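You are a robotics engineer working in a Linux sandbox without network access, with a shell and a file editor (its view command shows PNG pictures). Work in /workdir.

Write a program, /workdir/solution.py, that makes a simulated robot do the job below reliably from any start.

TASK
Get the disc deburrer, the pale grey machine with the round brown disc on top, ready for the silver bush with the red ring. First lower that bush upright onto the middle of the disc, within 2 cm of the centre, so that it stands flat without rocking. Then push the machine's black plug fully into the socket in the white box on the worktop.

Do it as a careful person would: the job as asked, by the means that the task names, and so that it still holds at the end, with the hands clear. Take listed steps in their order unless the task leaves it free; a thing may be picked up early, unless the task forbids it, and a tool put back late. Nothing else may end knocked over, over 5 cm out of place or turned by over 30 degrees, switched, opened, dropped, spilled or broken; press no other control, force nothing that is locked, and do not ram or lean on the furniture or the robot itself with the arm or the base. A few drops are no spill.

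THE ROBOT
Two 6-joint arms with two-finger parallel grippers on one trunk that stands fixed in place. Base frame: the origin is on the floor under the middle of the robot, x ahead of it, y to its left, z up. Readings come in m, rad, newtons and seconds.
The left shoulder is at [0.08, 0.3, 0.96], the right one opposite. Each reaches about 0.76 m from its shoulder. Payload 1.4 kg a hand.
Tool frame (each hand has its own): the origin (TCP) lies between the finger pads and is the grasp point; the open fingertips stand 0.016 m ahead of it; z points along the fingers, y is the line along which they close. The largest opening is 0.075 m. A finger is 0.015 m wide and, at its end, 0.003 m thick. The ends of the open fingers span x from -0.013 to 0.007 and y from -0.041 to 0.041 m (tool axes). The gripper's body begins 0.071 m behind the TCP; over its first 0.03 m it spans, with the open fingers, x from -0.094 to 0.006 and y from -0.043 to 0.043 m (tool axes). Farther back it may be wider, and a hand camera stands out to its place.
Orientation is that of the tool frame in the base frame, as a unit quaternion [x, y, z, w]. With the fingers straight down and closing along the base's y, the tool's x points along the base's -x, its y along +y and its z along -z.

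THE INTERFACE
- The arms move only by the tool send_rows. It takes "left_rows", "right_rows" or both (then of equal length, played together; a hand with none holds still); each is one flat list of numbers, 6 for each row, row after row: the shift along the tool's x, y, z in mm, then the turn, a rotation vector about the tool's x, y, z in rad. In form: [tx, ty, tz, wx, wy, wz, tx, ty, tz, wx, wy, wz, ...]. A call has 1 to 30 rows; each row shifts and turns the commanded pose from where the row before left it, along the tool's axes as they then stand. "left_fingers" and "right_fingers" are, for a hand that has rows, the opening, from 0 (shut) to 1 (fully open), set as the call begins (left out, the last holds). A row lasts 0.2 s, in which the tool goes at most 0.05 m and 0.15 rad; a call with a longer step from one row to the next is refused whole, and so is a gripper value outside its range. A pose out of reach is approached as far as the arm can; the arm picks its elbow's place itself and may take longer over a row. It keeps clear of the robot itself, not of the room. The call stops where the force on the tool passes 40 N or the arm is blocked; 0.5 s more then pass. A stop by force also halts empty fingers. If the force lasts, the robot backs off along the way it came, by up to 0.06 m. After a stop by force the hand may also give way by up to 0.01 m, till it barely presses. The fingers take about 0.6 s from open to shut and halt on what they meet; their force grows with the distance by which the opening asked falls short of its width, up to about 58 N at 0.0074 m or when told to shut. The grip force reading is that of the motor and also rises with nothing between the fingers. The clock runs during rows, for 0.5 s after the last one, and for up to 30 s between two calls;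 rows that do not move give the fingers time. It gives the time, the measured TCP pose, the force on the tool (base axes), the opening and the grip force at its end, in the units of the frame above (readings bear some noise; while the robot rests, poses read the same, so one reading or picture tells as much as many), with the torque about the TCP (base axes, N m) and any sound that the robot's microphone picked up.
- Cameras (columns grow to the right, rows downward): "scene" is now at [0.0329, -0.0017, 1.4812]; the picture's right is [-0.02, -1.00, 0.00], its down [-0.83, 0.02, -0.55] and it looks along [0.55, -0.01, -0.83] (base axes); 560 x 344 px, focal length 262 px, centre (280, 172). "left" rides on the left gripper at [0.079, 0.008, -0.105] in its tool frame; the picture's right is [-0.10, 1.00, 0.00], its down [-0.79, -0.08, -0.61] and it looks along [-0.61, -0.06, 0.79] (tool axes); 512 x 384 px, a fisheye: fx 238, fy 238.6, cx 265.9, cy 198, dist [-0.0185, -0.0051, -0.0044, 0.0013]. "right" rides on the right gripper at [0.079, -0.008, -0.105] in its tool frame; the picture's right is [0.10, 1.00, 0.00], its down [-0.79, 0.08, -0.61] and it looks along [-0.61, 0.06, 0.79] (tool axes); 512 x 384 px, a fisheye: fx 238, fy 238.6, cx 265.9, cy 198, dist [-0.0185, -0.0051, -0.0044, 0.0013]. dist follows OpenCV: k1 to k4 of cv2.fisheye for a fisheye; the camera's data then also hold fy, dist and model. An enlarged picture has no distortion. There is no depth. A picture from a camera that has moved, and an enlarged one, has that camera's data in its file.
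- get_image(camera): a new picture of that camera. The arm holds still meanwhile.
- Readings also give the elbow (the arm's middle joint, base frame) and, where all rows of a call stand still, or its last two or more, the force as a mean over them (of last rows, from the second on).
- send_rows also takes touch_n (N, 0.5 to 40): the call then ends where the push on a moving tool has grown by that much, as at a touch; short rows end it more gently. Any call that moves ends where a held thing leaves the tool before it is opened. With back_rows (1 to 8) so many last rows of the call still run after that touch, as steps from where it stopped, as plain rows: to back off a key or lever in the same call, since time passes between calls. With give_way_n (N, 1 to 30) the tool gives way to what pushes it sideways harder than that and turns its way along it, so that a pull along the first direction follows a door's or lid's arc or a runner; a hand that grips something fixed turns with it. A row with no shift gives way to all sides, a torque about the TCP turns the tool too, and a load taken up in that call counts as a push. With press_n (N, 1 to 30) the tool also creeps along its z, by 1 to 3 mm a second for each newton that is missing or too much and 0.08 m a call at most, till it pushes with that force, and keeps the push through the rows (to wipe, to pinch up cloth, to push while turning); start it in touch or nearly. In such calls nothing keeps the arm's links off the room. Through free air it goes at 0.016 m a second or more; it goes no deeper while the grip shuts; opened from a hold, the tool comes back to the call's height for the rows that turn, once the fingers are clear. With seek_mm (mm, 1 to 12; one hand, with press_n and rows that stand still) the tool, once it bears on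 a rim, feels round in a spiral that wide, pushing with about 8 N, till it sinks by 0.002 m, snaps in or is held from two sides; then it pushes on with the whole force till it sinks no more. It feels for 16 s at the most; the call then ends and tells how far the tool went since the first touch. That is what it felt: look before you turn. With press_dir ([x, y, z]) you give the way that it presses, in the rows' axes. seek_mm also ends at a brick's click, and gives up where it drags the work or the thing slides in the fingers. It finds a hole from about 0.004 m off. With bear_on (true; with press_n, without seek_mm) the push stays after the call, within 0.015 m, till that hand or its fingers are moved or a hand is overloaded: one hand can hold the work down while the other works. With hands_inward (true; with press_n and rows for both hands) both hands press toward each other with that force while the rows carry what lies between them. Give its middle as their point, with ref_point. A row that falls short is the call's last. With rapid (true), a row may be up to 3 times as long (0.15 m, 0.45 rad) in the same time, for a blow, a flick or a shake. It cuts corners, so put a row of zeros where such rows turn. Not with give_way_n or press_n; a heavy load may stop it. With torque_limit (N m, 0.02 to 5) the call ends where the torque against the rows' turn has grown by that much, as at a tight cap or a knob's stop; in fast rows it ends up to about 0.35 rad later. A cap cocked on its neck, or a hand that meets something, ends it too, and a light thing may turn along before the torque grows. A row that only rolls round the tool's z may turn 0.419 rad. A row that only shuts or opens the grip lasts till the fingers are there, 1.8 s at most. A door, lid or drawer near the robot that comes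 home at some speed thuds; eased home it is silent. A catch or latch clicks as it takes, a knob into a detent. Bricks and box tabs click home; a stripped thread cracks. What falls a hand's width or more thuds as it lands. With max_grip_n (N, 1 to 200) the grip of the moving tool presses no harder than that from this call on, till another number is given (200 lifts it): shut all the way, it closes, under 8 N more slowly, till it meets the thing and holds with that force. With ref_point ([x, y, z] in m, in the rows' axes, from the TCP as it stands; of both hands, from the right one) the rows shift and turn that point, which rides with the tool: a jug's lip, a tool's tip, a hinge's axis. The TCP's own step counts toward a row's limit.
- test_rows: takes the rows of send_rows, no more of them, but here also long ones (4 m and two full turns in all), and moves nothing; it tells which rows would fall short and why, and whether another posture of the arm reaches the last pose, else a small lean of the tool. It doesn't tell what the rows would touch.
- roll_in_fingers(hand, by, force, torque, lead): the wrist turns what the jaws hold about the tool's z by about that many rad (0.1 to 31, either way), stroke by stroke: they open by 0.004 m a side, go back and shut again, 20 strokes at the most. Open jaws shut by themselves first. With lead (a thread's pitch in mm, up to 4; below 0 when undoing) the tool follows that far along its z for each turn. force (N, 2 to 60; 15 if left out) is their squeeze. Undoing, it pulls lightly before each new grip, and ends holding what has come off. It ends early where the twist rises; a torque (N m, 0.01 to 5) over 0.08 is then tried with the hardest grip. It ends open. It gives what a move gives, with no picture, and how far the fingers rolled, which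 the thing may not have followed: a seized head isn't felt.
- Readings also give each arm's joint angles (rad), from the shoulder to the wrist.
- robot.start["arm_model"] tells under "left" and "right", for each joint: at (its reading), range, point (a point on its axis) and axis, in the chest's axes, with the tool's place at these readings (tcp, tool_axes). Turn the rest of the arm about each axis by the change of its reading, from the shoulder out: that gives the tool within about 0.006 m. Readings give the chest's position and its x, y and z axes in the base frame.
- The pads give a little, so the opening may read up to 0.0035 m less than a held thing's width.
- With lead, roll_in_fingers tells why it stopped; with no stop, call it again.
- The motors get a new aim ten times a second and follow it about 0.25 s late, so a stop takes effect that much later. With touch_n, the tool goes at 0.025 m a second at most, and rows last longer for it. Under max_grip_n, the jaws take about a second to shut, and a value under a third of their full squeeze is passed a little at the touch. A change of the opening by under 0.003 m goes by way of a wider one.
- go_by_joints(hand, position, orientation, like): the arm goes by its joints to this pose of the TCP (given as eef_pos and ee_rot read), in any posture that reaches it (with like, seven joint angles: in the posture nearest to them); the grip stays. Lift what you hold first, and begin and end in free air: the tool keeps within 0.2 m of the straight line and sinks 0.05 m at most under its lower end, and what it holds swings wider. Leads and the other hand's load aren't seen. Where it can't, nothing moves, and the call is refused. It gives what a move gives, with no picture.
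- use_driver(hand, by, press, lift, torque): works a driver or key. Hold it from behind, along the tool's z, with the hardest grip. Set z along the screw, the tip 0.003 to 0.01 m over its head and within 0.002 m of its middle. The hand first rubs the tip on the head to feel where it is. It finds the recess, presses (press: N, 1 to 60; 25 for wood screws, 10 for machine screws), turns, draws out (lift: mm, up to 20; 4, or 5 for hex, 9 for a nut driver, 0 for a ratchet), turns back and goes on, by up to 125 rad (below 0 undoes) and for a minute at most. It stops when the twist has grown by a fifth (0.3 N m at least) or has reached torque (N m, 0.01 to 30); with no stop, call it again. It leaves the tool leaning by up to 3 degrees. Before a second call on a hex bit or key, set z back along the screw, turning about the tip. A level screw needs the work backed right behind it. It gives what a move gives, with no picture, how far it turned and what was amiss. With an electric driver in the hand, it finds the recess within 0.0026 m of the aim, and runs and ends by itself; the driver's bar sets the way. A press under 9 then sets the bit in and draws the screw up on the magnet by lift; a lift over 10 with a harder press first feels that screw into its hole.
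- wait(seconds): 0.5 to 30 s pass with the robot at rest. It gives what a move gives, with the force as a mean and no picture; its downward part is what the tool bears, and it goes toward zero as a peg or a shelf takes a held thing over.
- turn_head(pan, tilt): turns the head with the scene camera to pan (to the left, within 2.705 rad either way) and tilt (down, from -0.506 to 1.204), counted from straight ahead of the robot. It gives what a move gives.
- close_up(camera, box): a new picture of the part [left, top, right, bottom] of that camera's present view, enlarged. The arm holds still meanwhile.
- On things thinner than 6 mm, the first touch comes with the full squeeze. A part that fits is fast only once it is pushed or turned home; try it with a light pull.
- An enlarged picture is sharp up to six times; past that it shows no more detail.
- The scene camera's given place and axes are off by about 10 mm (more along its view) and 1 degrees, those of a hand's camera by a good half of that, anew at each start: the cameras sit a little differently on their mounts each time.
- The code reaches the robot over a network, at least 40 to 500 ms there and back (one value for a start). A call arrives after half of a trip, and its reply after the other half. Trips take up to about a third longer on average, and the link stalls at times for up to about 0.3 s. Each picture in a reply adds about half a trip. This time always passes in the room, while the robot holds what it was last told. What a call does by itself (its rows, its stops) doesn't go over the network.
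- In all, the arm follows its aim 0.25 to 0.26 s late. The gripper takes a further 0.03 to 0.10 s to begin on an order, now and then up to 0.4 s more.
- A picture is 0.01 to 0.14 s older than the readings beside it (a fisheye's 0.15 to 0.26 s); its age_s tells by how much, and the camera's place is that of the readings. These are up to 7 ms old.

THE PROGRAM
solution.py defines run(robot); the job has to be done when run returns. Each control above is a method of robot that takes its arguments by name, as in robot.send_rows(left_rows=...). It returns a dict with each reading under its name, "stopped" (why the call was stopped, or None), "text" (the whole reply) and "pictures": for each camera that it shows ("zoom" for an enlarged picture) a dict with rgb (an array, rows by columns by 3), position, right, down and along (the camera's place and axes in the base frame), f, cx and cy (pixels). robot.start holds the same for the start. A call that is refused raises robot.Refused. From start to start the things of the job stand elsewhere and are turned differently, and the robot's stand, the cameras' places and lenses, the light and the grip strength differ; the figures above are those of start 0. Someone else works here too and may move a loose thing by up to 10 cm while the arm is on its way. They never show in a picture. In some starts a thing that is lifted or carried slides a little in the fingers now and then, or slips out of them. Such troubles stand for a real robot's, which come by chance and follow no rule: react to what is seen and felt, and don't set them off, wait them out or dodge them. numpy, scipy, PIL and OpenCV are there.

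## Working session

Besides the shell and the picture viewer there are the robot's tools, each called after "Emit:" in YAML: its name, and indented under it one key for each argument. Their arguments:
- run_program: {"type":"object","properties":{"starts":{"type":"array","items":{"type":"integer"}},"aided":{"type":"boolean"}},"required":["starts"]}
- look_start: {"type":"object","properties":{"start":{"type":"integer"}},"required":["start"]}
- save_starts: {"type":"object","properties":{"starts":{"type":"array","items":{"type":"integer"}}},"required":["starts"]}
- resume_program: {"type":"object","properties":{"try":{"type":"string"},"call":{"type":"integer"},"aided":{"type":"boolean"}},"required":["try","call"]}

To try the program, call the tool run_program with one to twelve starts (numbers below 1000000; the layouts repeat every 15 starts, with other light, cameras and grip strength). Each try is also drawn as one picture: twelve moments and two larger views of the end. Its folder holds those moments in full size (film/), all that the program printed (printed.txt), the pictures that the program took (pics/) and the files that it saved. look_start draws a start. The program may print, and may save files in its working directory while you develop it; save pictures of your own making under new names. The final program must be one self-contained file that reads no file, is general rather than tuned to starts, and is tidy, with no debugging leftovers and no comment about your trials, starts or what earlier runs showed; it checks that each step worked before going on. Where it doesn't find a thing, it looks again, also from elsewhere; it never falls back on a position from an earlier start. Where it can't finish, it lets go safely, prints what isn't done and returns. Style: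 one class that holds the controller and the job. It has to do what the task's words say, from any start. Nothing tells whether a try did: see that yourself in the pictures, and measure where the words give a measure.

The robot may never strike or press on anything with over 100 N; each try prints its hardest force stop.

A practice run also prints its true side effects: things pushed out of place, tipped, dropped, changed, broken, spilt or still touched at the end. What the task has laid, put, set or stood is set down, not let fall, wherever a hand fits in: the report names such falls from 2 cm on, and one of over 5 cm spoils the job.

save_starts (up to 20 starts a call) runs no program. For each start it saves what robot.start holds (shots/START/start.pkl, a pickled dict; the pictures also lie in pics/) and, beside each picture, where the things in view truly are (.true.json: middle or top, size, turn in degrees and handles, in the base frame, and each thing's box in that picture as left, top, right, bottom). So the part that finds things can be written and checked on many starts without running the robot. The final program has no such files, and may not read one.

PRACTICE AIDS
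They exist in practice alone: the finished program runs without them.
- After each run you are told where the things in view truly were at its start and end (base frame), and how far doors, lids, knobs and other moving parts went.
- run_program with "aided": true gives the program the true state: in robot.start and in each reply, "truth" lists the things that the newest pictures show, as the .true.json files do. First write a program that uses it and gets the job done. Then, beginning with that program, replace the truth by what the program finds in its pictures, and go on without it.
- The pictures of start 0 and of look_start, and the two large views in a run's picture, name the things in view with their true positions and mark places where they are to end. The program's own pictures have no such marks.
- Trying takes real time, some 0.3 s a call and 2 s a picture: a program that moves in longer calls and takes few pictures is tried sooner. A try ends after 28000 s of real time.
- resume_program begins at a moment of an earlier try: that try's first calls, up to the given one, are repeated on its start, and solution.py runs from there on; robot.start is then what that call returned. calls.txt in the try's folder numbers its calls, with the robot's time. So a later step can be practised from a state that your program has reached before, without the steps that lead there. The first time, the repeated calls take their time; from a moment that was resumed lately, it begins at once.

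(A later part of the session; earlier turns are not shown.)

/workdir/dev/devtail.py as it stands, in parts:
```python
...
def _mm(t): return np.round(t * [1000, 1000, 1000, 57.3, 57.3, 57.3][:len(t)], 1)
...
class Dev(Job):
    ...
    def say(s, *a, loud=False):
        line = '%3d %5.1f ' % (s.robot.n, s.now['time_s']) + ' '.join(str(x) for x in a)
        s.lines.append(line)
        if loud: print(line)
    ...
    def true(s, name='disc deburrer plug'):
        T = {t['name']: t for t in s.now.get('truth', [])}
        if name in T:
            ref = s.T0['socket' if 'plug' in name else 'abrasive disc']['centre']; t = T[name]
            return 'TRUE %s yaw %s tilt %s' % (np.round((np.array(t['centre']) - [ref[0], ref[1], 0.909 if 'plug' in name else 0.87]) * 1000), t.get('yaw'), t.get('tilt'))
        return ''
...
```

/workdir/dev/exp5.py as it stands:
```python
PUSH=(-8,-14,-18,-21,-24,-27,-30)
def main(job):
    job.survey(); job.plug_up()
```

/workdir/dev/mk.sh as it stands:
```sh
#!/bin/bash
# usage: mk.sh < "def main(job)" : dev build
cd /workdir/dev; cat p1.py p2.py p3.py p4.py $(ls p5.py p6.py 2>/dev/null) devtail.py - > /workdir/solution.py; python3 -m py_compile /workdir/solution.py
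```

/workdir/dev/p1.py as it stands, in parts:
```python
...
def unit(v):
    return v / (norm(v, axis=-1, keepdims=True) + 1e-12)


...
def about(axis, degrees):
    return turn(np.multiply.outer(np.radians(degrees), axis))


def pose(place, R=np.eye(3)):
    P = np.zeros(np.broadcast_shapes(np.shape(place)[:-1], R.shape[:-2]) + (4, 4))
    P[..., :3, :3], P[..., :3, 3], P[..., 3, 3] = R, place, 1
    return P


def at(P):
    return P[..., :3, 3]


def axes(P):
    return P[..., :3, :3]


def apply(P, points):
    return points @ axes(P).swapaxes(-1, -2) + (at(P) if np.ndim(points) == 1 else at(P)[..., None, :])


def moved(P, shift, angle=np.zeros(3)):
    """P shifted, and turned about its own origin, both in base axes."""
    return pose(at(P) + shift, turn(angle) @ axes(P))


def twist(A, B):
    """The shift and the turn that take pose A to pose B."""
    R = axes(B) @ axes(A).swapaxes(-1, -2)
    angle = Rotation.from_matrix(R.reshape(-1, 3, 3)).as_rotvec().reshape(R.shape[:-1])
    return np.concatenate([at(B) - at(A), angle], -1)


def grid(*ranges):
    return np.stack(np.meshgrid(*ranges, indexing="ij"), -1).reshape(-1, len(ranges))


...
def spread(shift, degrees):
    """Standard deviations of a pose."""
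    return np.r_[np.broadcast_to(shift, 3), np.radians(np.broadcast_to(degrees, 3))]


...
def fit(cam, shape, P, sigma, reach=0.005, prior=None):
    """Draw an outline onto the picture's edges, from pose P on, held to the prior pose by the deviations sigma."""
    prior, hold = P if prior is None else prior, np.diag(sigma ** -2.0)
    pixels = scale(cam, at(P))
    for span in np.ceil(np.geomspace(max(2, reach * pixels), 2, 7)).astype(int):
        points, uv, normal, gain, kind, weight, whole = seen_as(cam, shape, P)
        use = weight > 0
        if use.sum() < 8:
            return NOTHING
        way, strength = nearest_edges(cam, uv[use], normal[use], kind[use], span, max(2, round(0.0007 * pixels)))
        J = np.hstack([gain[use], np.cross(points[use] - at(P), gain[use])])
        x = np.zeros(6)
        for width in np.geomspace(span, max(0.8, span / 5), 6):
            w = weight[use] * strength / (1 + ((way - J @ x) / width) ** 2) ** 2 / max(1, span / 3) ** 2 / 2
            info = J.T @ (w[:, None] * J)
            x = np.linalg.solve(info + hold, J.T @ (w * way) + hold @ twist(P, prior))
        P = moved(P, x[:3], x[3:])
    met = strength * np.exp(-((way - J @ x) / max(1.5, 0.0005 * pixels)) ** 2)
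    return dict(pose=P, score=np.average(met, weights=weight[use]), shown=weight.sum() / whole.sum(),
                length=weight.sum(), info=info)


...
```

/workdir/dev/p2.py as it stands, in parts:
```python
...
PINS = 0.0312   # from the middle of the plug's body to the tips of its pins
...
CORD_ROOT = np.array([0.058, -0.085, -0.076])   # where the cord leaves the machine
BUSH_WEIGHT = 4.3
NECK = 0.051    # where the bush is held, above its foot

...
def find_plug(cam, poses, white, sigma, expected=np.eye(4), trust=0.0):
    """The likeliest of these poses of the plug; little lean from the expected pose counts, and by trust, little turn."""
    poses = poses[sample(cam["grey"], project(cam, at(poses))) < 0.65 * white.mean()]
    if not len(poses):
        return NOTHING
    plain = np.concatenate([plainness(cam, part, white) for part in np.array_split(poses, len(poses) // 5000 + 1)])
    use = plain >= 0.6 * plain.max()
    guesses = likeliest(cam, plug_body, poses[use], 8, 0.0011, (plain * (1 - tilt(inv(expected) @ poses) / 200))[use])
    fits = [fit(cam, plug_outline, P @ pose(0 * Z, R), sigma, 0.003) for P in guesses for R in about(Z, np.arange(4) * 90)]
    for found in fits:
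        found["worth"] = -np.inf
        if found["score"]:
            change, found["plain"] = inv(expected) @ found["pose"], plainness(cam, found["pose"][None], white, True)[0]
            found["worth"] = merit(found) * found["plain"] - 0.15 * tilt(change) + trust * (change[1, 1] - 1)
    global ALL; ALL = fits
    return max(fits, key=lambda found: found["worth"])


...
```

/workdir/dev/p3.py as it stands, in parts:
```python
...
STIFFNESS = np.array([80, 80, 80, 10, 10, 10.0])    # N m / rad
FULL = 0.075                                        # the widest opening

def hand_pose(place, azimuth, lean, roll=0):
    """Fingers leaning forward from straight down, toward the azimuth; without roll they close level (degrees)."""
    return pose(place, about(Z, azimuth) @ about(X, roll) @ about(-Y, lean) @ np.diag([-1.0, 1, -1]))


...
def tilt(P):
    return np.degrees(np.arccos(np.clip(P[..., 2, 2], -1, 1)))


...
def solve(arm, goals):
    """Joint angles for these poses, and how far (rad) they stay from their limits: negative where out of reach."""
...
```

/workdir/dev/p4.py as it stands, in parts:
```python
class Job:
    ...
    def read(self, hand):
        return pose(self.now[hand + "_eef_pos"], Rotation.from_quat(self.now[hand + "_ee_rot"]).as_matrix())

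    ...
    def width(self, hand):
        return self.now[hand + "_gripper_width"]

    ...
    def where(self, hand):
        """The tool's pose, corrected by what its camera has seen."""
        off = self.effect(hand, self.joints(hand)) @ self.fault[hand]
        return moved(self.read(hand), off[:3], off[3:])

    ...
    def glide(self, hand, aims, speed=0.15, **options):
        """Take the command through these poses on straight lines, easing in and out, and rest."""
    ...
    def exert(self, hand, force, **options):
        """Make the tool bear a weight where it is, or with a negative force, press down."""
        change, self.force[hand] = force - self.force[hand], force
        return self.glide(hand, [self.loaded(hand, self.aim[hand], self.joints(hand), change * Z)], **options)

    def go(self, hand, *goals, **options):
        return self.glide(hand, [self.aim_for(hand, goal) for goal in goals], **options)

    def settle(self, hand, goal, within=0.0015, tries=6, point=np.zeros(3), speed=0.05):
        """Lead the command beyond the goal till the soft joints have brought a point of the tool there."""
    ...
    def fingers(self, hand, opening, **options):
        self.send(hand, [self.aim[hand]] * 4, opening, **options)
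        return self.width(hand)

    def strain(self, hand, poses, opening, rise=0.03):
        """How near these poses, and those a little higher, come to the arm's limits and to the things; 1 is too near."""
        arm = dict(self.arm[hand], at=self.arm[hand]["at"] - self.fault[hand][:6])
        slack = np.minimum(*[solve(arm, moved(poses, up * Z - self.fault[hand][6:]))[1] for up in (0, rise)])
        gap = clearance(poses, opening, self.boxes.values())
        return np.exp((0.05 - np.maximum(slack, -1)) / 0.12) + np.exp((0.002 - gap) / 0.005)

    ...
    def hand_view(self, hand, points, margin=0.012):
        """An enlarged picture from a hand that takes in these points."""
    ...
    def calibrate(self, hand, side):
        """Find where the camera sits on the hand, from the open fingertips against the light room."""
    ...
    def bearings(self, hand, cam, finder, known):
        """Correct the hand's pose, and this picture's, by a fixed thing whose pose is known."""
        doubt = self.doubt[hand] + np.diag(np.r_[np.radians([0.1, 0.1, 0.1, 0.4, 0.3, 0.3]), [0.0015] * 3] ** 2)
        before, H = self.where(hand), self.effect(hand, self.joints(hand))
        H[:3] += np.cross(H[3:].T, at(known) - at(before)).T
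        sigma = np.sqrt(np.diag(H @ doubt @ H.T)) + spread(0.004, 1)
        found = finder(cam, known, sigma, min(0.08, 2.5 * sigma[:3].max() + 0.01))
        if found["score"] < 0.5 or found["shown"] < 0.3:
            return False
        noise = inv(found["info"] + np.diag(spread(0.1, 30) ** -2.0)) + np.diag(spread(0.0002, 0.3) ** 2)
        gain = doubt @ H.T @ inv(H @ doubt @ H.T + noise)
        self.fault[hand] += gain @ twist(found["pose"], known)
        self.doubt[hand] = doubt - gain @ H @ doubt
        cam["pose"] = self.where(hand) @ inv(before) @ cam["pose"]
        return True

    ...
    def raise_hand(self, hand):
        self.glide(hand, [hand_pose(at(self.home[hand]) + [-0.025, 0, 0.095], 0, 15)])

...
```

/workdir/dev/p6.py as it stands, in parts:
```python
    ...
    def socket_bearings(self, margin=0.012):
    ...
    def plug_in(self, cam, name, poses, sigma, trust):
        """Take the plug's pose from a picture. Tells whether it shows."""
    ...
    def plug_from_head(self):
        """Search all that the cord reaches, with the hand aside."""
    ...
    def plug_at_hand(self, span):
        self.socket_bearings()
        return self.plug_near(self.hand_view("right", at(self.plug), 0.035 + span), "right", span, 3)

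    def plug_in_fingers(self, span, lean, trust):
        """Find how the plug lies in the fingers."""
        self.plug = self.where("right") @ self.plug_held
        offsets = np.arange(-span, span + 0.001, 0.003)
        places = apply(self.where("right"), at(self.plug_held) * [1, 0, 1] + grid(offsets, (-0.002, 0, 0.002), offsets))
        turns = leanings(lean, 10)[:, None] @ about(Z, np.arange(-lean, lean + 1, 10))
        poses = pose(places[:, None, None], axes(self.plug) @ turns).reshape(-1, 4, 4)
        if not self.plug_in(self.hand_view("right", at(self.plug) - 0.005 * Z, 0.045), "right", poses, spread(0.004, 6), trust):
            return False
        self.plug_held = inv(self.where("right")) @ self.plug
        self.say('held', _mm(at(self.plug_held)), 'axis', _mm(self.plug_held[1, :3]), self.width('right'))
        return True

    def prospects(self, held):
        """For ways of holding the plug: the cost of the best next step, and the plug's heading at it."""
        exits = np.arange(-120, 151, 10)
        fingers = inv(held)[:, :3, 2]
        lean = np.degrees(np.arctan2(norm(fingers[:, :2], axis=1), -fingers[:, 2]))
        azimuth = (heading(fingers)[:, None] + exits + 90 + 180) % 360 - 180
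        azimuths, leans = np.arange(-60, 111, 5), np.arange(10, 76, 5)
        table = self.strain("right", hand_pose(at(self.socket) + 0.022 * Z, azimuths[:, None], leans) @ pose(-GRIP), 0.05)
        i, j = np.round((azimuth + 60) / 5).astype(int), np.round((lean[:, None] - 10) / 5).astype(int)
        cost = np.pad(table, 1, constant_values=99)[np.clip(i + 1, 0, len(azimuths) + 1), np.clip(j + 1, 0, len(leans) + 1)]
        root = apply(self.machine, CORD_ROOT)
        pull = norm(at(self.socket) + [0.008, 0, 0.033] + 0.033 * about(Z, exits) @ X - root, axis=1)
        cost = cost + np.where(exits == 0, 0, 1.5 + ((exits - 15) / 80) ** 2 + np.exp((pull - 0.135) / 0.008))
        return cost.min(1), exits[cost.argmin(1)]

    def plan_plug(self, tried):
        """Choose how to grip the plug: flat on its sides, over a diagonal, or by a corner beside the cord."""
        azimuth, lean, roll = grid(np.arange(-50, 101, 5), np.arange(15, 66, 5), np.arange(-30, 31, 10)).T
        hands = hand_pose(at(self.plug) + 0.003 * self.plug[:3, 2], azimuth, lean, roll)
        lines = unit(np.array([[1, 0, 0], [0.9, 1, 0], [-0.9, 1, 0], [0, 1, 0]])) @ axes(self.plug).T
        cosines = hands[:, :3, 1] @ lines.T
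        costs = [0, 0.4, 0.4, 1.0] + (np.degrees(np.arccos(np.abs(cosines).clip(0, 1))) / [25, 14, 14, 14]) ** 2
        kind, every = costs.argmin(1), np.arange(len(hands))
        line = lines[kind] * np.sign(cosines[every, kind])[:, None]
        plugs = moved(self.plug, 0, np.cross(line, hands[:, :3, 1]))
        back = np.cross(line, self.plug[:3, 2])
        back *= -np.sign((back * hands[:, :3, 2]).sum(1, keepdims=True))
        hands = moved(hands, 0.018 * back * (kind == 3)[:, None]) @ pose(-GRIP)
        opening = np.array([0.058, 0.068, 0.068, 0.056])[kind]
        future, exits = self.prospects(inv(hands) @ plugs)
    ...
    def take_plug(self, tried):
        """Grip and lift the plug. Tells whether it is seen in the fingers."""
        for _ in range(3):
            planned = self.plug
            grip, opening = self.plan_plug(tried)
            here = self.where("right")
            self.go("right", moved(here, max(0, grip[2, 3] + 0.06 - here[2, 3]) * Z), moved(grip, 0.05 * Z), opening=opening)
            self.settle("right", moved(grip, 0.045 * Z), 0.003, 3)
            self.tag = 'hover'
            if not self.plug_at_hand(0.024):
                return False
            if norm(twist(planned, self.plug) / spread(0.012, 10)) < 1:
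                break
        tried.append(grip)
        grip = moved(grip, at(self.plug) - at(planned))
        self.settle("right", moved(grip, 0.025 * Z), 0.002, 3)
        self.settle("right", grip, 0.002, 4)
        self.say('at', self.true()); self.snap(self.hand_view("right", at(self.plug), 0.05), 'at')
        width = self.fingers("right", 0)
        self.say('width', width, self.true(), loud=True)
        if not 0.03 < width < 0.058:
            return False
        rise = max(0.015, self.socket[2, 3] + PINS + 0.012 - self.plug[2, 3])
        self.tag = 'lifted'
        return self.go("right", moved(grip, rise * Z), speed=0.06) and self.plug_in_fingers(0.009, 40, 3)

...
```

```bash
cd /workdir/dev; python3 - <<'E'
s=open('p1.py').read()
s=s.replace('''held to the prior pose by the deviations sigma."""
    prior, hold = P if prior is None else prior, np.diag(sigma ** -2.0)
''','''held to the prior pose by the deviations sigma."""
    prior, hold = P if prior is None else prior, np.diag(sigma ** -2.0) if sigma.ndim == 1 else inv(sigma @ sigma.T)
''')
open('p1.py','w').write(s)
s=open('p2.py').read()
s=s.replace('''for P in guesses for R in about(Z, np.arange(4) * 90)]
''','''for P in guesses for R in about(Z, np.arange(4) * 90)]
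    fits.append(fit(cam, plug_outline, expected, sigma, 0.003))
''')
s=s.replace('''BUSH_WEIGHT = 4.3
''','''CORD = 0.125    # how far the plug's end of the cord may go from there
BUSH_WEIGHT = 4.3
''')
open('p2.py','w').write(s)
s=open('p4.py').read()
s=s.replace('''    def strain(self, hand, poses, opening, rise=0.03):
        """How near these poses, and those a little higher, come to the arm's limits and to the things; 1 is too near."""
        arm = dict(self.arm[hand], at=self.arm[hand]["at"] - self.fault[hand][:6])
        slack = np.minimum(*[solve(arm, moved(poses, up * Z - self.fault[hand][6:]))[1] for up in (0, rise)])
''','''    def slack(self, hand, poses):
        arm = dict(self.arm[hand], at=self.arm[hand]["at"] - self.fault[hand][:6])
        return solve(arm, moved(poses, -self.fault[hand][6:]))[1]

    def reachable(self, hand, goal, point=np.zeros(3)):
        """The goal, leaned forward about a point of the tool as far as the arm needs."""
        poses = goal @ pose(point, about(-Y, np.arange(0, 31, 2))) @ pose(-point)
        return poses[np.argmax(np.minimum(self.slack(hand, poses), 0.05))]

    def strain(self, hand, poses, opening, rise=0.03):
        """How near these poses, and those a little higher, come to the arm's limits and to the things; 1 is too near."""
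        slack = np.minimum(self.slack(hand, poses), self.slack(hand, moved(poses, rise * Z)))
''')
s=s.replace('''    def go(self, hand, *goals, **options):
''','''    def ease(self, hand):
        """Go from pressing to barely touching, without lifting what was pressed."""
        here, self.force[hand] = moved(self.where(hand), -GIVE * self.force[hand] * Z), -1.5
        self.go(hand, here)

    def go(self, hand, *goals, **options):
''')
s=s.replace('found["score"] < 0.5 or found["shown"] < 0.3','found["score"] < 0.5 or found["shown"] < 0.25')
open('p4.py','w').write(s)
s=open('p3.py').read()
s=s.replace('''FULL = 0.075 ''','''GIVE = 0.0004                                       # m / N: how far the arm bends without the readings showing it
FULL = 0.075 ''')
open('p3.py','w').write(s)

s=open('p6.py').read()
a=s.index('    def plug_in_fingers'); b=s.index('    def prospects')
s=s[:a]+'''    def plug_in_fingers(self, span, degrees, trust):
        """Find how the plug lies in the fingers. Gripped flat on its sides, it can only swing."""
        here, held, flat = self.where("right"), self.plug_held, self.width("right") < 0.0363
        swings = np.radians(np.arange(-degrees, degrees + 1, 5 if flat else 10))
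        others, offsets = [0] if flat else swings, np.arange(-span, span + 0.001, 0.003)
        if flat:
            held = moved(held, 0, np.cross(held[:3, 0], Y) * np.sign(held[1, 0]))
        poses = moved(held, grid(offsets, np.array([-0.002, 0, 0.002]) - held[1, 3], offsets)[:, None], grid(others, swings, others))
        sigma = np.kron(np.eye(2), axes(here)) * spread(0.004, (0.7, 6, 0.7) if flat else 6)
        self.plug = here @ held
        cam = self.hand_view("right", at(self.plug) - 0.005 * Z, 0.045)
        if not self.plug_in(cam, "right", here @ poses.reshape(-1, 4, 4), sigma, trust):
            return False
        self.plug_held = inv(here) @ self.plug
        self.say('held', _mm(at(self.plug_held)), 'axis', _mm(self.plug_held[1, :3]), self.width('right'))
        return True

'''+s[b:]
s=s.replace('''        i, j = np.round((azimuth + 60)''','''        table += ((leans - 33) / 35) ** 2
        i, j = np.round((azimuth + 60)''')
a=s.index('        rise = max(0.015, self.socket')
s=s[:a]+'''        self.plug = self.where("right") @ self.plug_held
        self.tag = 'lifted'
        if self.go("right", moved(grip, 0.012 * Z), self.holding(self.aloft(self.plug)), speed=0.08):
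            self.plug_in_fingers(0.009, 40, 3)
        return self.holds_plug()

    def holds_plug(self):
        return 0.03 < self.width("right") < 0.058

    def holding(self, plug):
        """The hand's pose that gives the held plug this pose, or as nearly as the arm can."""
        return self.reachable("right", plug @ inv(self.plug_held), apply(self.plug_held, -PINS * Z))

    def aloft(self, plug):
        """A pose of the plug above this one, where the cord hangs free of the socket's box and is not yet taut."""
        plug = moved(plug, (self.socket[2, 3] + PINS + 0.035 - plug[2, 3]) * Z)
        cord = apply(plug, -0.033 * Y) - apply(self.machine, CORD_ROOT)
        return moved(plug, -unit(cord) * max(0, norm(cord) - CORD))

    def seat(self, exit, depth=0.0):
        """The plug's pose on the middle of the socket, with the cord leaving at this heading and the pins so deep."""
        return self.socket @ pose(np.multiply.outer(PINS - depth, Z), about(Z, 90 + exit))

    def pins(self):
        """Where the plug's pins end, from the middle of the socket."""
        return apply(inv(self.socket) @ self.plug, -PINS * Z)

    def entered(self, depth):
        return norm(self.pins()[:2]) < 0.006 and self.pins()[2] < -depth and tilt(self.plug) < 12

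    def hold_at(self, goal, within, tries):
        """Bring the held plug's pins to a pose."""
        self.settle("right", self.holding(goal), within, tries, apply(self.plug_held, -PINS * Z))

    def sight(self, span, degrees):
        return self.holds_plug() and self.socket_bearings() and self.plug_in_fingers(span, degrees, 5)

    def put_plug(self):
        """Put the held plug into the socket, or if the hand cannot turn it that far, stand it there better turned."""
        exit = self.prospects(self.plug_held[None])[1][0]
        goal, start = moved(self.seat(exit), 0.006 * X * (exit != 0)), self.where("right") @ self.plug_held
        self.say('put', exit, loud=True)
        way = twist(start, goal)
        path = [self.aloft(moved(start, move * way[:3], spin * way[3:])) for move, spin in ((0.2, 0.5), (0.6, 1), (1, 1))]
        if not self.go("right", *[self.holding(P) for P in path + [moved(goal, 0.012 * Z)]], speed=0.1) and not self.holds_plug():
            return
        self.hold_at(moved(goal, 0.008 * Z), (0.003, 0.003, 0.005), 3)
        self.tag = 'over'
        if self.sight(0.006, 20) and exit == 0 and self.insert(goal):
            return
        if self.holds_plug():
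            self.hold_at(moved(goal, 0.001 * Z), 0.003, 3)
            self.say('stand', self.true(), loud=True)
            self.exert("right", -1.5, speed=0.03)

    def insert(self, goal):
        """Feel for the holes, each time allowing for where the pins came down before. Tells whether they are in."""
        allowance = -0.001 * X
        for _ in range(5):
            self.hold_at(moved(goal, allowance + 0.004 * Z), (0.0015, 0.0015, 0.003), 4)
            self.tag = 'aim'
            if not self.sight(0.003, 10):
                return False
            self.hold_at(moved(goal, allowance + 0.002 * Z), (0.001, 0.0008, 0.003), 5)
            self.say('aimed', _mm(apply(self.where('right') @ self.plug_held, -PINS * Z) - at(self.socket)), self.true(), loud=True)
            self.glide("right", [moved(self.aim["right"], -0.005 * Z)], 0.02)
            self.exert("right", -9, speed=0.05)
            self.ease("right")
            self.tag = 'pushed'
            if not self.sight(0.003, 10):
                return False
            self.say('pushed', _mm(self.pins()), self.true(), loud=True)
            tips, eye = apply(self.plug, -PINS * Z), at(self.where("right") @ self.mount["right"])
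            landed = eye + (tips - eye) * (self.socket[2, 3] - eye[2]) / (tips - eye)[2] - at(self.socket)
            if self.entered(0.002) and landed @ unit(tips - eye) < -0.005:
                self.exert("right", -17, speed=0.05)
                self.ease("right")
                return True
            allowance = np.clip(allowance - 0.7 * landed, -0.006, 0.006)
            self.exert("right", 0)
            self.glide("right", [moved(self.aim["right"], 0.006 * Z)], 0.03)
        return False

    def press_home(self):
        """Push on the plug's back with the shut fingertips."""
        tip, top = np.array([0.005, 0, 0.016]), apply(self.plug, 0.012 * Z)
        azimuth, lean = grid(np.arange(-20, 41, 5), np.arange(10, 60, 5)).T
        poses = hand_pose(np.r_[at(self.socket)[:2], top[2]], azimuth, lean) @ pose(-tip)
        goal = poses[np.argmin(self.strain("right", poses, 0.0) + (lean / 70) ** 2)]
        self.go("right", moved(goal, 0.025 * Z), speed=0.08, opening=0)
        self.settle("right", moved(goal, 0.01 * Z), (0.003, 0.003, 0.005), 2, tip)
        self.socket_bearings()
        self.settle("right", moved(goal, 0.003 * Z), (0.0015, 0.0015, 0.004), 4, tip)
        self.glide("right", [moved(self.aim["right"], -0.006 * Z)], 0.03)
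        for f in PUSH:
            ok = self.exert("right", f, speed=0.1)
            self.say(f, 'tip', _mm(apply(self.where('right'), tip) - at(self.socket)), 'lag %.0f' % (1000 * norm(at(self.aim['right']) - at(self.read('right')))), self.now['right_ft_force'], self.true(), loud=not ok or self.snapped)
            if not ok or self.snapped:
                break
        self.ease("right")

    def step_back(self):
        """Let go of the plug, rise clear of it and see where it is."""
        self.fingers("right", 0.068)
        self.say('open', self.true(), loud=True)
        self.force["right"], here = 0.0, self.where("right")
        high = moved(here, max(0.01, self.socket[2, 3] + 0.075 - here[2, 3]) * Z)
        view = hand_pose(at(self.socket) + [0, 0, 0.085], 10, 30)
        self.go("right", self.reachable("right", high), self.reachable("right", view), speed=0.1)
        self.tag = 'left'
        if not self.plug_at_hand(0.032):
            self.plug_from_head()

    def plug_up(self):
        self.raise_hand("right")
        self.calibrate("right", -1)
        self.plug_from_head()
        tried = []
        for _ in range(8):
            if self.entered(0.006):
                self.press_home()
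            elif self.take_plug(tried):
                self.put_plug()
            self.step_back()
            if self.entered(0.015) and self.snapped:
                self.say('DONE', _mm(self.pins()), self.true(), loud=True)
                return
        raise RuntimeError("the plug is not in its socket")
'''
open('p6.py','w').write(s)
E
bash mk.sh < exp5.py
```

```text
(no output)
```

Emit:
run_program:
  starts: [12,6,13]
  aided: true

```text
start 12: the program ran to its end; ended at 106 s after 78 calls; force stops 0; side effects: none; picture: runs/024_start12/film.png
truly, at the start (base frame, m): red-ringed short bush middle [0.524, 0.12, 0.899], turned -163.0 degrees; abrasive disc middle [0.597, 0.0, 0.961], turned to 0.0 degrees (shut 0.0, open 360.0); disc deburrer plug middle [0.671, -0.136, 0.891], turned 96.0 degrees; socket middle [0.557, -0.147, 0.898], turned 90.0 degrees; reject bin middle [0.64, 0.26, 0.915], turned 90.0 degrees; suction head middle [0.595, -0.53, 0.89], turned 90.0 degrees; vent button middle [0.595, -0.53, 0.922], slid to -0.0 (shut 0.0, open 0.003); machined bush middle [0.8, -0.142, 0.902], turned 90.0 degrees; finished part carrier middle [0.8, -0.11, 0.876], turned 90.0 degrees
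truly, at the end (base frame, m): red-ringed short bush middle [0.524, 0.12, 0.899], turned -163.0 degrees; abrasive disc middle [0.597, 0.0, 0.961], turned to 0.0 degrees (shut 0.0, open 360.0); disc deburrer plug middle [0.557, -0.147, 0.912], turned 90.0 degrees; socket middle [0.557, -0.147, 0.898], turned 90.0 degrees; disc deburrer cord middle [0.625, -0.132, 0.895]; reject bin middle [0.64, 0.26, 0.915], turned 90.0 degrees; machined bush middle [0.8, -0.142, 0.902], turned 90.0 degrees; finished part carrier middle [0.8, -0.11, 0.876], turned 90.0 degrees; machined bush middle [0.868, -0.142, 0.902], turned 90.0 degrees; machined bush middle [0.868, -0.077, 0.902], turned 90.0 degrees; square cover plate middle [0.876, -0.31, 0.871], turned 86.0 degrees; parts scale middle [0.87, 0.09, 0.879], turned 90.0 degrees; square cover plate middle [0.878, -0.415, 0.871], turned 91.0 degrees
truly, parts that move: abrasive disc turns from 0 (shut) to 360 (open) degrees: 0 at the start, 0 to 0 on the way, 0 at the end; vent button slides from 0 (shut) to 3 (open) mm: -0 at the start, -0 to -0 on the way, -0 at the end; parts scale tare button slides from 0 (shut) to 2 (open) mm: -0 at the start, -0 to -0 on the way, -0 at the end
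 12  11.5 plan A e 6 10 45 0 cost 0.05 future 0.25 strain 0.57 next 0
 26  34.2 width 0.0354 TRUE [114.  11. -17.] yaw 100.0 tilt 1
 28  36.5 put 0
 40  51.6 aimed [-1.6 -0.5  3. ] TRUE [-1.  1. 26.] yaw 89.0 tilt 0
 45  57.4 pushed [-2.6 -0.8 -0.5] TRUE [-2. -1. 21.] yaw 89.0 tilt 0
 52  65.5 aimed [2.3 0.5 4. ] TRUE [ 2.  1. 26.] yaw 89.0 tilt 0
 57  71.4 pushed [ 0.1  0.1 -6.9] TRUE [ 0.  0. 15.] yaw 89.0 tilt 1
 60  81.0 open TRUE [0. 0. 9.] yaw 90.0 tilt 2
 73  99.0 SEND right True None ['heard: snap']
 73  99.0 -24 tip [-1.5 -0.9 13.6] lag 127 [-3.2, -0.3, 23.1] TRUE [0. 0. 3.] yaw 90.0 tilt 0
 75 103.1 open TRUE [0. 0. 3.] yaw 90.0 tilt 0
 78 105.2 DONE [ -3.9  -0.4 -16.9] TRUE [0. 0. 3.] yaw 90.0 tilt 0

start 6: the program ran to its end; ended at 137 s after 80 calls; force stops 0; side effects: none; picture: runs/024_start6/film.png
truly, at the start (base frame, m): red-ringed short bush middle [0.577, 0.139, 0.899], turned 96.0 degrees; abrasive disc middle [0.597, 0.0, 0.961], turned to 0.0 degrees (shut 0.0, open 360.0); disc deburrer plug middle [0.652, -0.14, 0.891], turned 154.0 degrees; socket middle [0.557, -0.147, 0.898], turned 90.0 degrees; reject bin middle [0.64, 0.26, 0.915], turned 90.0 degrees; suction head middle [0.595, -0.53, 0.89], turned 90.0 degrees; vent button middle [0.595, -0.53, 0.922], slid to -0.0 (shut 0.0, open 0.003); disc deburrer cord middle [0.656, -0.115, 0.887]; machined bush middle [0.8, -0.142, 0.902], turned 90.0 degrees; finished part carrier middle [0.8, -0.11, 0.876], turned 90.0 degrees
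truly, at the end (base frame, m): red-ringed short bush middle [0.577, 0.139, 0.899], turned 96.0 degrees; abrasive disc middle [0.597, 0.0, 0.961], turned to 0.0 degrees (shut 0.0, open 360.0); disc deburrer plug middle [0.557, -0.147, 0.912], turned 90.0 degrees; socket middle [0.557, -0.147, 0.898], turned 90.0 degrees; disc deburrer cord middle [0.619, -0.131, 0.894]; reject bin middle [0.64, 0.26, 0.915], turned 90.0 degrees; machined bush middle [0.8, -0.142, 0.902], turned 90.0 degrees; finished part carrier middle [0.8, -0.11, 0.876], turned 90.0 degrees; machined bush middle [0.868, -0.142, 0.902], turned 90.0 degrees; machined bush middle [0.868, -0.077, 0.902], turned 90.0 degrees; square cover plate middle [0.876, -0.31, 0.871], turned 86.0 degrees; suction head middle [0.595, -0.53, 0.89], turned 90.0 degrees; parts scale middle [0.87, 0.09, 0.879], turned 90.0 degrees; square cover plate middle [0.878, -0.415, 0.871], turned 91.0 degrees
truly, parts that move: abrasive disc turns from 0 (shut) to 360 (open) degrees: 0 at the start, 0 to 0 on the way, 0 at the end; vent button slides from 0 (shut) to 3 (open) mm: -0 at the start, -0 to -0 on the way, -0 at the end; parts scale tare button slides from 0 (shut) to 2 (open) mm: -0 at the start, -0 to -0 on the way, -0 at the end
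 12  14.3 plan A e 65 55 50 0 cost 0.15 future 0.32 strain 0.46 next 0
 23  38.1 width 0.0352 TRUE [ 93.   8. -17.] yaw 144.0 tilt 2
 25  40.7 put 0
 35  58.3 aimed [-0.9 -0.2  4.1] TRUE [-1.  1. 27.] yaw 91.0 tilt 4
 40  65.3 pushed [-1.2 -0.1 -6.6] TRUE [-1.  0. 16.] yaw 90.0 tilt 3
 41  72.3 SEND right False stopped in row 20 (right hand): the arm was blocked; the commanded pose is now the measured one ['stopped in row 20 (right hand): the arm was blocked; the commanded pose is now the measured one']
 43  75.7 open TRUE [-1.  0.  9.] yaw 90.0 tilt 2
 57  99.5 SEND right False stopped in row 3 (right hand): the arm was blocked (hand on something outside); the commanded pose is now the measured one ['stopped in row 3 (right hand): the arm was blocked (hand on something outside); the commanded pose is now the measured one']
 57  99.5 -27 tip [ 4.   0.8 28.3] lag 0 [-0.9, -0.7, 3.4] TRUE [0. 0. 7.] yaw 90.0 tilt 1
 59 103.1 open TRUE [0. 0. 9.] yaw 90.0 tilt 2
 75 128.6 SEND right False stopped in row 3 (right hand): the arm was blocked (hand on something outside); the commanded pose is now the measured one ['heard: snap', 'stopped in row 3 (right hand): the arm was blocked (hand on something outside); the commanded pose is now the measured one']
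 75 128.6 -30 tip [ 2.4 -0.1 23.6] lag 0 [-0.2, 0.2, 1.9] TRUE [0. 0. 3.] yaw 90.0 tilt 0
 77 132.5 open TRUE [0. 0. 3.] yaw 90.0 tilt 1
 80 134.8 DONE [ -3.9  -0.1 -17. ] TRUE [0. 0. 3.] yaw 90.0 tilt 1

start 13: the program crashed; ended at 366 s after 247 calls; force stops 4, the hardest at 40 N; side effects: none; picture: runs/024_start13/film.png
truly, at the start (base frame, m): red-ringed short bush middle [0.568, 0.098, 0.899], turned 152.0 degrees; abrasive disc middle [0.647, -0.05, 0.961], turned to 0.0 degrees (shut 0.0, open 360.0); disc deburrer plug middle [0.713, -0.201, 0.891], turned 3.0 degrees; socket middle [0.607, -0.197, 0.898], turned 90.0 degrees; reject bin middle [0.69, 0.21, 0.915], turned 90.0 degrees; suction head middle [0.645, -0.58, 0.89], turned 90.0 degrees; vent button middle [0.645, -0.58, 0.922], slid to -0.0 (shut 0.0, open 0.003)
truly, at the end (base frame, m): red-ringed short bush middle [0.568, 0.098, 0.899], turned 152.0 degrees; abrasive disc middle [0.647, -0.05, 0.961], turned to 0.0 degrees (shut 0.0, open 360.0); disc deburrer plug middle [0.607, -0.197, 0.912], turned 90.0 degrees; socket middle [0.607, -0.197, 0.898], turned 90.0 degrees; disc deburrer cord middle [0.672, -0.177, 0.893]; machined bush middle [0.85, -0.192, 0.902], turned 90.0 degrees; finished part carrier middle [0.85, -0.16, 0.876], turned 90.0 degrees; reject bin middle [0.69, 0.21, 0.915], turned 90.0 degrees; machined bush middle [0.918, -0.192, 0.902], turned 90.0 degrees; machined bush middle [0.918, -0.127, 0.902], turned 90.0 degrees; square cover plate middle [0.926, -0.36, 0.871], turned 86.0 degrees; suction head middle [0.645, -0.58, 0.89], turned 90.0 degrees; parts scale middle [0.92, 0.04, 0.879], turned 90.0 degrees; square cover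 plate middle [0.928, -0.465, 0.871], turned 91.0 degrees
truly, parts that move: abrasive disc turns from 0 (shut) to 360 (open) degrees: 0 at the start, 0 to 0 on the way, 0 at the end; vent button slides from 0 (shut) to 3 (open) mm: -0 at the start, -0 to -0 on the way, -0 at the end
RUE [15.  1. 21.] yaw 64.0 tilt 9
150 221.0 plan A e -19 -15 40 0 cost 0.06 future 0.22 strain 0.09 next 0
151 225.4 SEND right False stopped in row 3 (right hand): the force on the tool passed its limit at 40 N (the readings are from after the stop); the commanded pose is now the measured one ["right hand out of reach, approached as far as the arm can: row 2 (row 2: the arm can't take that pose from this posture; short by 0.009 m and 0.017 rad)", 'stopped in row 3 (right hand): the force on the tool passed its limit at 40 N (the readings are from after the stop); the commanded pose is now the measured one']
152 226.6 SEND right False stopped in row 3 (right hand): the force on the tool passed its limit at 40 N (the readings are from after the stop); the commanded pose is now the measured one ['stopped in row 3 (right hand): the force on the tool passed its limit at 40 N (the readings are from after the stop); the commanded pose is now the measured one']
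155 230.6 open TRUE [15.  1. 21.] yaw 64.0 tilt 9
158 232.6 plan A e -24 -20 40 0 cost 0.07 future 0.22 strain 0.14 next 0
169 251.1 width 0.0354 TRUE [15.  0. 21.] yaw 68.0 tilt 9
171 252.6 put 0
184 269.2 aimed [-0.3  0.6  2.1] TRUE [ 1. -1. 24.] yaw 89.0 tilt 1
189 275.0 pushed [-2.2 -0.  -3.7] TRUE [ 0.  0. 17.] yaw 89.0 tilt 1
192 284.2 open TRUE [0. 0. 9.] yaw 90.0 tilt 2
206 304.8 SEND right True None ['heard: snap']
206 304.8 -24 tip [-2.1 -2.4  4.7] lag 157 [-1.8, 0.7, 24.4] TRUE [0. 0. 3.] yaw 90.0 tilt 1
208 309.3 open TRUE [0. 0. 3.] yaw 90.0 tilt 1
215 316.8 plan A e -1 0 35 0 cost 0.01 future 0.22 strain 0.09 next 0
220 328.2 open TRUE [0. 0. 3.] yaw 90.0 tilt 1
230 341.4 -8 tip [-10.9  -2.8  22.1] lag 45 [-4.0, -0.9, 3.3] TRUE [0. 0. 3.] yaw 90.0 tilt 1
232 344.7 open TRUE [0. 0. 3.] yaw 90.0 tilt 1
242 359.4 -8 tip [-1.4 -2.1 22.3] lag 57 [1.6, 0.6, 4.5] TRUE [0. 0. 3.] yaw 90.0 tilt 1
244 362.8 open TRUE [0. 0. 3.] yaw 90.0 tilt 1
Traceback (most recent call last):
  File "solution.py", line 1242, in run
    main(job)
    ~~~~^^^^^
  File "solution.py", line 1248, in main
    job.survey(); job.plug_up()
                  ~~~~~~~~~~~^^
  File "solution.py", line 1156, in plug_up
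    raise RuntimeError("the plug is not in its socket")
RuntimeError: the plug is not in its socket
```

```bash
cd /workdir; awk '$1<=150' runs/024_start13/lines.txt | grep -vE "bearings right True|settle right True| held " | sed 's/the commanded pose is now the measured one//g; s/\[.stopped.*//' | cut -c1-170 | head -70
```

```text
 11  11.9 plug head 0.75 0.84 w32 [102.3  -2.  -17.5] yaw 4 tilt 6 TRUE [106.  -4. -18.] yaw 3.0 tilt 1
 12  11.9 plug head2 0.65 0.82 w23 [102.6  -2.3 -17.7] yaw 2 tilt 5 TRUE [106.  -4. -18.] yaw 3.0 tilt 1
 12  11.9 plan B e -88 5 45 0 cost 1.04 future 2.18 strain 0.15 next -20
 16  22.3 settle right False 3 [-0.2  0.2 -6.4  0.1  0.4 -0. ] lead [-0.5  0.3 13.3  0.2 -1.1  0.1]
 18  22.3 plug hover 0.74 0.90 w31 [105.4  -2.6 -18.2] yaw 6 tilt 2 TRUE [106.  -4. -18.] yaw 3.0 tilt 1
 21  29.0 settle right False 3 [ 1.6  0.6 12.6  0.2 -1.4 -0.1] lead [ 0.6  2.  -7.7 -0.   0.8  0.2]
 23  32.5 at TRUE [106.  -5. -18.] yaw 4.0 tilt 13
 25  34.6 width 0.0393 TRUE [107.  -2. -17.] yaw 5.0 tilt 1
 27  37.1 plug lifted 0.68 0.86 w24 [109.5   1.5  44.9] yaw 2 tilt 2 TRUE [ 73.  -6. -16.] yaw 4.0 tilt 7
 27  37.1 put -20
 29  48.0 SEND right False stopped in row 4 (right hand): the force on the tool passed its limit at 40 N (the readings are from after the stop);  
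 29  48.0 settle right False 1 [20.9 -6.1  7.6  0.  -6.1 -0.6] lead [0. 0. 0. 0. 0. 0.]
 31  48.0 plug over 0.73 0.84 w26 [12.6 -8.2 23.9] yaw 69 tilt 4 TRUE [16. -7. 30.] yaw 72.0 tilt 4
 34  54.4 SEND right False stopped in row 4 (right hand): the force on the tool passed its limit at 40 N (the readings are from after the stop);  
 34  54.4 settle right False 3 [ -7.7  -3.  -15.6   0.8   3.4  -0.3] lead [0. 0. 0. 0. 0. 0.]
 34  54.4 stand TRUE [ 4. -2. 21.] yaw 73.0 tilt 5
 36  57.6 open TRUE [37.  4. 23.] yaw 29.0 tilt 13
 39  62.4 plug left 0.52 0.55 w-1 [ 7.3 -1.1 19.2] yaw 81 tilt 46 TRUE [ 37. -21.  20.] yaw 26.0 tilt 43
 42  68.0 plug head 0.48 0.63 w2 [ 69.9  49.5 -18.2] yaw -95 tilt 5 TRUE [ 37. -21.  20.] yaw 26.0 tilt 43
 42  68.0 plug head 0.72 0.81 w16 [ 36.6 -19.2  20.4] yaw 27 tilt 43 TRUE [ 37. -21.  20.] yaw 26.0 tilt 43
 43  68.0 plug head2 0.69 0.86 w21 [ 36.4 -19.3  20.4] yaw 27 tilt 43 TRUE [ 37. -21.  20.] yaw 26.0 tilt 43
 43  68.0 plan A e -47 -45 30 20 cost 0.48 future 0.76 strain 0.32 next 0
 47  84.2 settle right False 3 [ 0.1  0.7 -3.6 -0.   0.4 -0. ] lead [-0.6 -0.2  5.6  0.3 -0.5 -0.3]
 49  84.2 plug hover 0.87 0.68 w23 [ 38.1 -20.3  19.3] yaw 26 tilt 43 TRUE [ 37. -21.  20.] yaw 26.0 tilt 43
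 52  90.0 settle right False 3 [ 0.5  0.3 -2.2 -0.1  0.1 -0.2] lead [-0.6  0.   1.4 -0.2 -0.   0.1]
 53  91.8 at TRUE [ 37. -21.  20.] yaw 26.0 tilt 43
 55  93.9 width 0.0355 TRUE [ 38. -24.  21.] yaw 43.0 tilt 35
 57  95.7 plug lifted 0.84 0.77 w26 [ 40.3 -13.2  56.3] yaw 45 tilt 37 TRUE [ 34. -13.  48.] yaw 43.0 tilt 35
 57  95.7 put 0
 62 103.8 plug over 0.69 0.86 w20 [-3.8 -3.5 26.3] yaw 91 tilt 2 TRUE [-7. -4. 27.] yaw 90.0 tilt 0
 67 109.2 plug aim 0.65 0.88 w18 [ 2.5  1.2 29.3] yaw 90 tilt 1 TRUE [-4.  0. 30.] yaw 90.0 tilt 2
 71 115.8 aimed [-1.4  0.1  0.9] TRUE [-8. -1. 22.] yaw 90.0 tilt 1
 76 122.9 plug pushed 0.66 0.81 w17 [-1.4 -2.9 20.9] yaw 89 tilt 1 TRUE [-8. -3. 22.] yaw 89.0 tilt 1
 76 122.9 pushed [-1.3 -3.2 -0. ] TRUE [-8. -3. 22.] yaw 89.0 tilt 1
 83 130.1 plug aim 0.68 0.83 w19 [-3.7  0.8 26. ] yaw 90 tilt 1 TRUE [-6.  1. 27.] yaw 90.0 tilt 1
 85 133.9 aimed [0.  2.3 3. ] TRUE [-2.  2. 26.] yaw 90.0 tilt 2
 90 140.9 plug pushed 0.67 0.83 w15 [ 8.3 -1.7 13.1] yaw 90 tilt 3 TRUE [ 1.  0. 14.] yaw 90.0 tilt 3
 90 140.9 pushed [ 7.2 -2.2 -7.8] TRUE [ 1.  0. 14.] yaw 90.0 tilt 3
 96 150.4 settle right False 4 [ 0.2 -1.4  3.2  0.5 -0.5 -0. ] lead [ -1.6   3.7 -13.1   0.4   1.8   1.1]
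 98 150.4 plug aim 0.64 0.85 w17 [ 4.8  6.1 27.6] yaw 90 tilt 1 TRUE [-2.  6. 28.] yaw 90.0 tilt 1
103 157.5 settle right False 5 [ 1.7 -0.2  2.6 -0.1 -0.1 -0.2] lead [ -4.1   7.  -16.8   0.5   2.3   1.9]
103 157.5 aimed [7.7 4.8 4.7] TRUE [ 1.  4. 27.] yaw 90.0 tilt 0
108 164.6 plug pushed 0.67 0.83 w18 [ 7.1 -0.2 19.4] yaw 89 tilt 2 TRUE [-1.  0. 20.] yaw 88.0 tilt 2
108 164.6 pushed [ 6.7 -0.7 -1.4] TRUE [-1.  0. 20.] yaw 88.0 tilt 2
115 172.0 plug aim 0.67 0.86 w19 [ 7.1  5.4 24.4] yaw 90 tilt 1 TRUE [-1.  4. 25.] yaw 90.0 tilt 0
120 179.1 aimed [5.2 6.1 2. ] TRUE [-3.  5. 24.] yaw 90.0 tilt 1
125 186.3 plug pushed 0.67 0.85 w18 [-1.6 -0.1 20.4] yaw 89 tilt 2 TRUE [-5.  0. 22.] yaw 88.0 tilt 1
125 186.3 pushed [-1.  -0.2 -0.5] TRUE [-5.  0. 22.] yaw 88.0 tilt 1
131 193.0 plug aim 0.61 0.82 w13 [ 2.5  6.1 27.9] yaw 90 tilt 1 TRUE [ 3.  6. 29.] yaw 90.0 tilt 1
136 200.2 aimed [6.6 5.7 2.2] TRUE [ 8.  5. 25.] yaw 90.0 tilt 3
141 207.2 plug pushed 0.67 0.81 w18 [14.6  1.6 20.8] yaw 89 tilt 2 TRUE [10.  2. 22.] yaw 88.0 tilt 3
141 207.2 pushed [13.9  1.  -0.1] TRUE [10.  2. 22.] yaw 88.0 tilt 3
145 214.0 stand TRUE [-6.  2. 22.] yaw 90.0 tilt 1
147 217.4 open TRUE [15.  1. 21.] yaw 64.0 tilt 9
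150 221.0 plug left 0.58 0.60 w10 [ 8.9 -0.  17.7] yaw 71 tilt 5 TRUE [15.  1. 21.] yaw 64.0 tilt 9
150 221.0 plan A e -19 -15 40 0 cost 0.06 future 0.22 strain 0.09 next 0
```

```bash
cd /workdir; awk '$1>=193' runs/024_start13/lines.txt | grep -vE "settle right True| held " | cut -c1-150 | head -32;  awk '$1>=44' runs/024_start6/lines.txt | grep tip | cut -c1-150
```

```text
194 286.8 bearings right True 0.73 0.40 [-2.   2.6 -2.8  0.1  0.4  0.2]
195 286.8 plug left 0.73 0.70 w20 [-1.   0.1  8.3] yaw 91 tilt 2 TRUE [0. 0. 9.] yaw 90.0 tilt 2
199 293.7 bearings right True 0.74 0.47 [ 0.9  0.5  0.7 -0.  -0.2  0.1]
202 298.8 -8 tip [-0.  -0.5 28. ] lag 60 [1.8, 1.0, 6.9] TRUE [-1.  0.  9.] yaw 90.0 tilt 2
203 300.6 -14 tip [-1.7 -1.3 23.1] lag 99 [-7.9, -0.7, 10.4] TRUE [0. 0. 8.] yaw 90.0 tilt 1
204 302.1 -18 tip [-1.2 -1.7 20.1] lag 127 [-1.9, -1.0, 16.9] TRUE [0. 0. 7.] yaw 90.0 tilt 1
205 303.4 -21 tip [-2.1 -2.4 15.8] lag 144 [-2.4, -0.1, 21.4] TRUE [0. 0. 7.] yaw 90.0 tilt 2
206 304.8 SEND right True None ['heard: snap']
206 304.8 -24 tip [-2.1 -2.4  4.7] lag 157 [-1.8, 0.7, 24.4] TRUE [0. 0. 3.] yaw 90.0 tilt 1
208 309.3 open TRUE [0. 0. 3.] yaw 90.0 tilt 1
210 311.6 bearings right True 0.83 0.34 [-2.7 -3.8 -4.  -0.5  0.8 -0.3]
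211 311.6 plug left 0.44 0.41 w3 [-20.1  -1.3  21.4] yaw 91 tilt 2 TRUE [0. 0. 3.] yaw 90.0 tilt 1
213 316.8 bearings right False 0.30 0.76 [0. 0. 0. 0. 0. 0.]
214 316.8 plug head 0.70 0.91 w23 [-17.5   6.   19.3] yaw 88 tilt 8 TRUE [0. 0. 3.] yaw 90.0 tilt 1
215 316.8 plug head2 0.61 0.80 w16 [-18.9   6.7  20.3] yaw 89 tilt 3 TRUE [0. 0. 3.] yaw 90.0 tilt 1
215 316.8 plan A e -1 0 35 0 cost 0.01 future 0.22 strain 0.09 next 0
218 324.9 bearings right True 0.73 0.48 [ 2.5  0.8  6.1  0.4 -0.7 -0.1]
219 324.9 plug hover 0.47 0.51 w2 [-23.3  -2.7  19.6] yaw 92 tilt 15 TRUE [0. 0. 3.] yaw 90.0 tilt 1
220 328.2 open TRUE [0. 0. 3.] yaw 90.0 tilt 1
222 330.1 bearings right False 0.35 0.34 [0. 0. 0. 0. 0. 0.]
223 330.1 plug left 0.64 0.60 w13 [-0.3 -2.3 11.1] yaw 92 tilt 3 TRUE [0. 0. 3.] yaw 90.0 tilt 1
227 336.5 bearings right True 0.77 0.48 [ 0.4  3.3 -2.3 -0.1 -0.1  0.3]
230 341.4 -8 tip [-10.9  -2.8  22.1] lag 45 [-4.0, -0.9, 3.3] TRUE [0. 0. 3.] yaw 90.0 tilt 1
232 344.7 open TRUE [0. 0. 3.] yaw 90.0 tilt 1
234 346.9 bearings right False 0.38 0.39 [0. 0. 0. 0. 0. 0.]
235 346.9 plug left 0.69 0.74 w18 [0.1 2.  5.9] yaw 92 tilt 5 TRUE [0. 0. 3.] yaw 90.0 tilt 1
239 354.1 bearings right True 0.70 0.46 [-0.1 -1.7  0.1 -0.  -0.  -0. ]
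242 359.4 -8 tip [-1.4 -2.1 22.3] lag 57 [1.6, 0.6, 4.5] TRUE [0. 0. 3.] yaw 90.0 tilt 1
244 362.8 open TRUE [0. 0. 3.] yaw 90.0 tilt 1
246 365.0 bearings right False 0.41 0.35 [0. 0. 0. 0. 0. 0.]
247 365.0 plug left 0.72 0.73 w20 [1.  1.  6.2] yaw 92 tilt 4 TRUE [0. 0. 3.] yaw 90.0 tilt 1
 52  91.2 -8 tip [-0.7 -0.9 29.8] lag 39 [1.0, 0.5, 8.0] TRUE [0. 0. 9.] yaw 90.0 tilt 2
 53  93.0 -14 tip [-1.3 -1.1 26.6] lag 71 [0.4, 0.1, 15.0] TRUE [0. 0. 8.] yaw 90.0 tilt 1
 54  94.6 -18 tip [-2.5 -0.9 24.6] lag 92 [-4.4, -1.8, 17.4] TRUE [0. 0. 8.] yaw 90.0 tilt 1
 55  96.1 -21 tip [-3.6 -1.6 21.5] lag 106 [-3.2, -0.6, 21.8] TRUE [0. 0. 7.] yaw 90.0 tilt 1
 56  97.7 -24 tip [-3.7 -2.4 15.5] lag 118 [-3.4, 0.0, 23.2] TRUE [0. 0. 7.] yaw 90.0 tilt 1
 57  99.5 -27 tip [ 4.   0.8 28.3] lag 0 [-0.9, -0.7, 3.4] TRUE [0. 0. 7.] yaw 90.0 tilt 1
 69 119.2 -8 tip [-0.9 -0.5 28.8] lag 28 [4.3, 2.4, 8.7] TRUE [0. 0. 9.] yaw 90.0 tilt 2
 70 120.9 -14 tip [-2.4 -1.2 26.7] lag 60 [0.4, -0.5, 12.9] TRUE [0. 0. 9.] yaw 90.0 tilt 2
 71 122.4 -18 tip [-3.4 -1.5 24.1] lag 80 [-2.5, -1.2, 16.4] TRUE [0. 0. 8.] yaw 90.0 tilt 1
 72 123.9 -21 tip [-3.6 -2.8 22.1] lag 95 [-2.0, -0.4, 20.5] TRUE [0. 0. 7.] yaw 90.0 tilt 1
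 73 125.5 -24 tip [-4.6 -3.1 17.1] lag 108 [-3.6, -0.5, 23.7] TRUE [0. 0. 7.] yaw 90.0 tilt 1
 74 127.0 -27 tip [-4.8 -3.5 13.9] lag 122 [-2.9, -0.2, 26.9] TRUE [0. 0. 7.] yaw 90.0 tilt 1
 75 128.6 -30 tip [ 2.4 -0.1 23.6] lag 0 [-0.2, 0.2, 1.9] TRUE [0. 0. 3.] yaw 90.0 tilt 0
```

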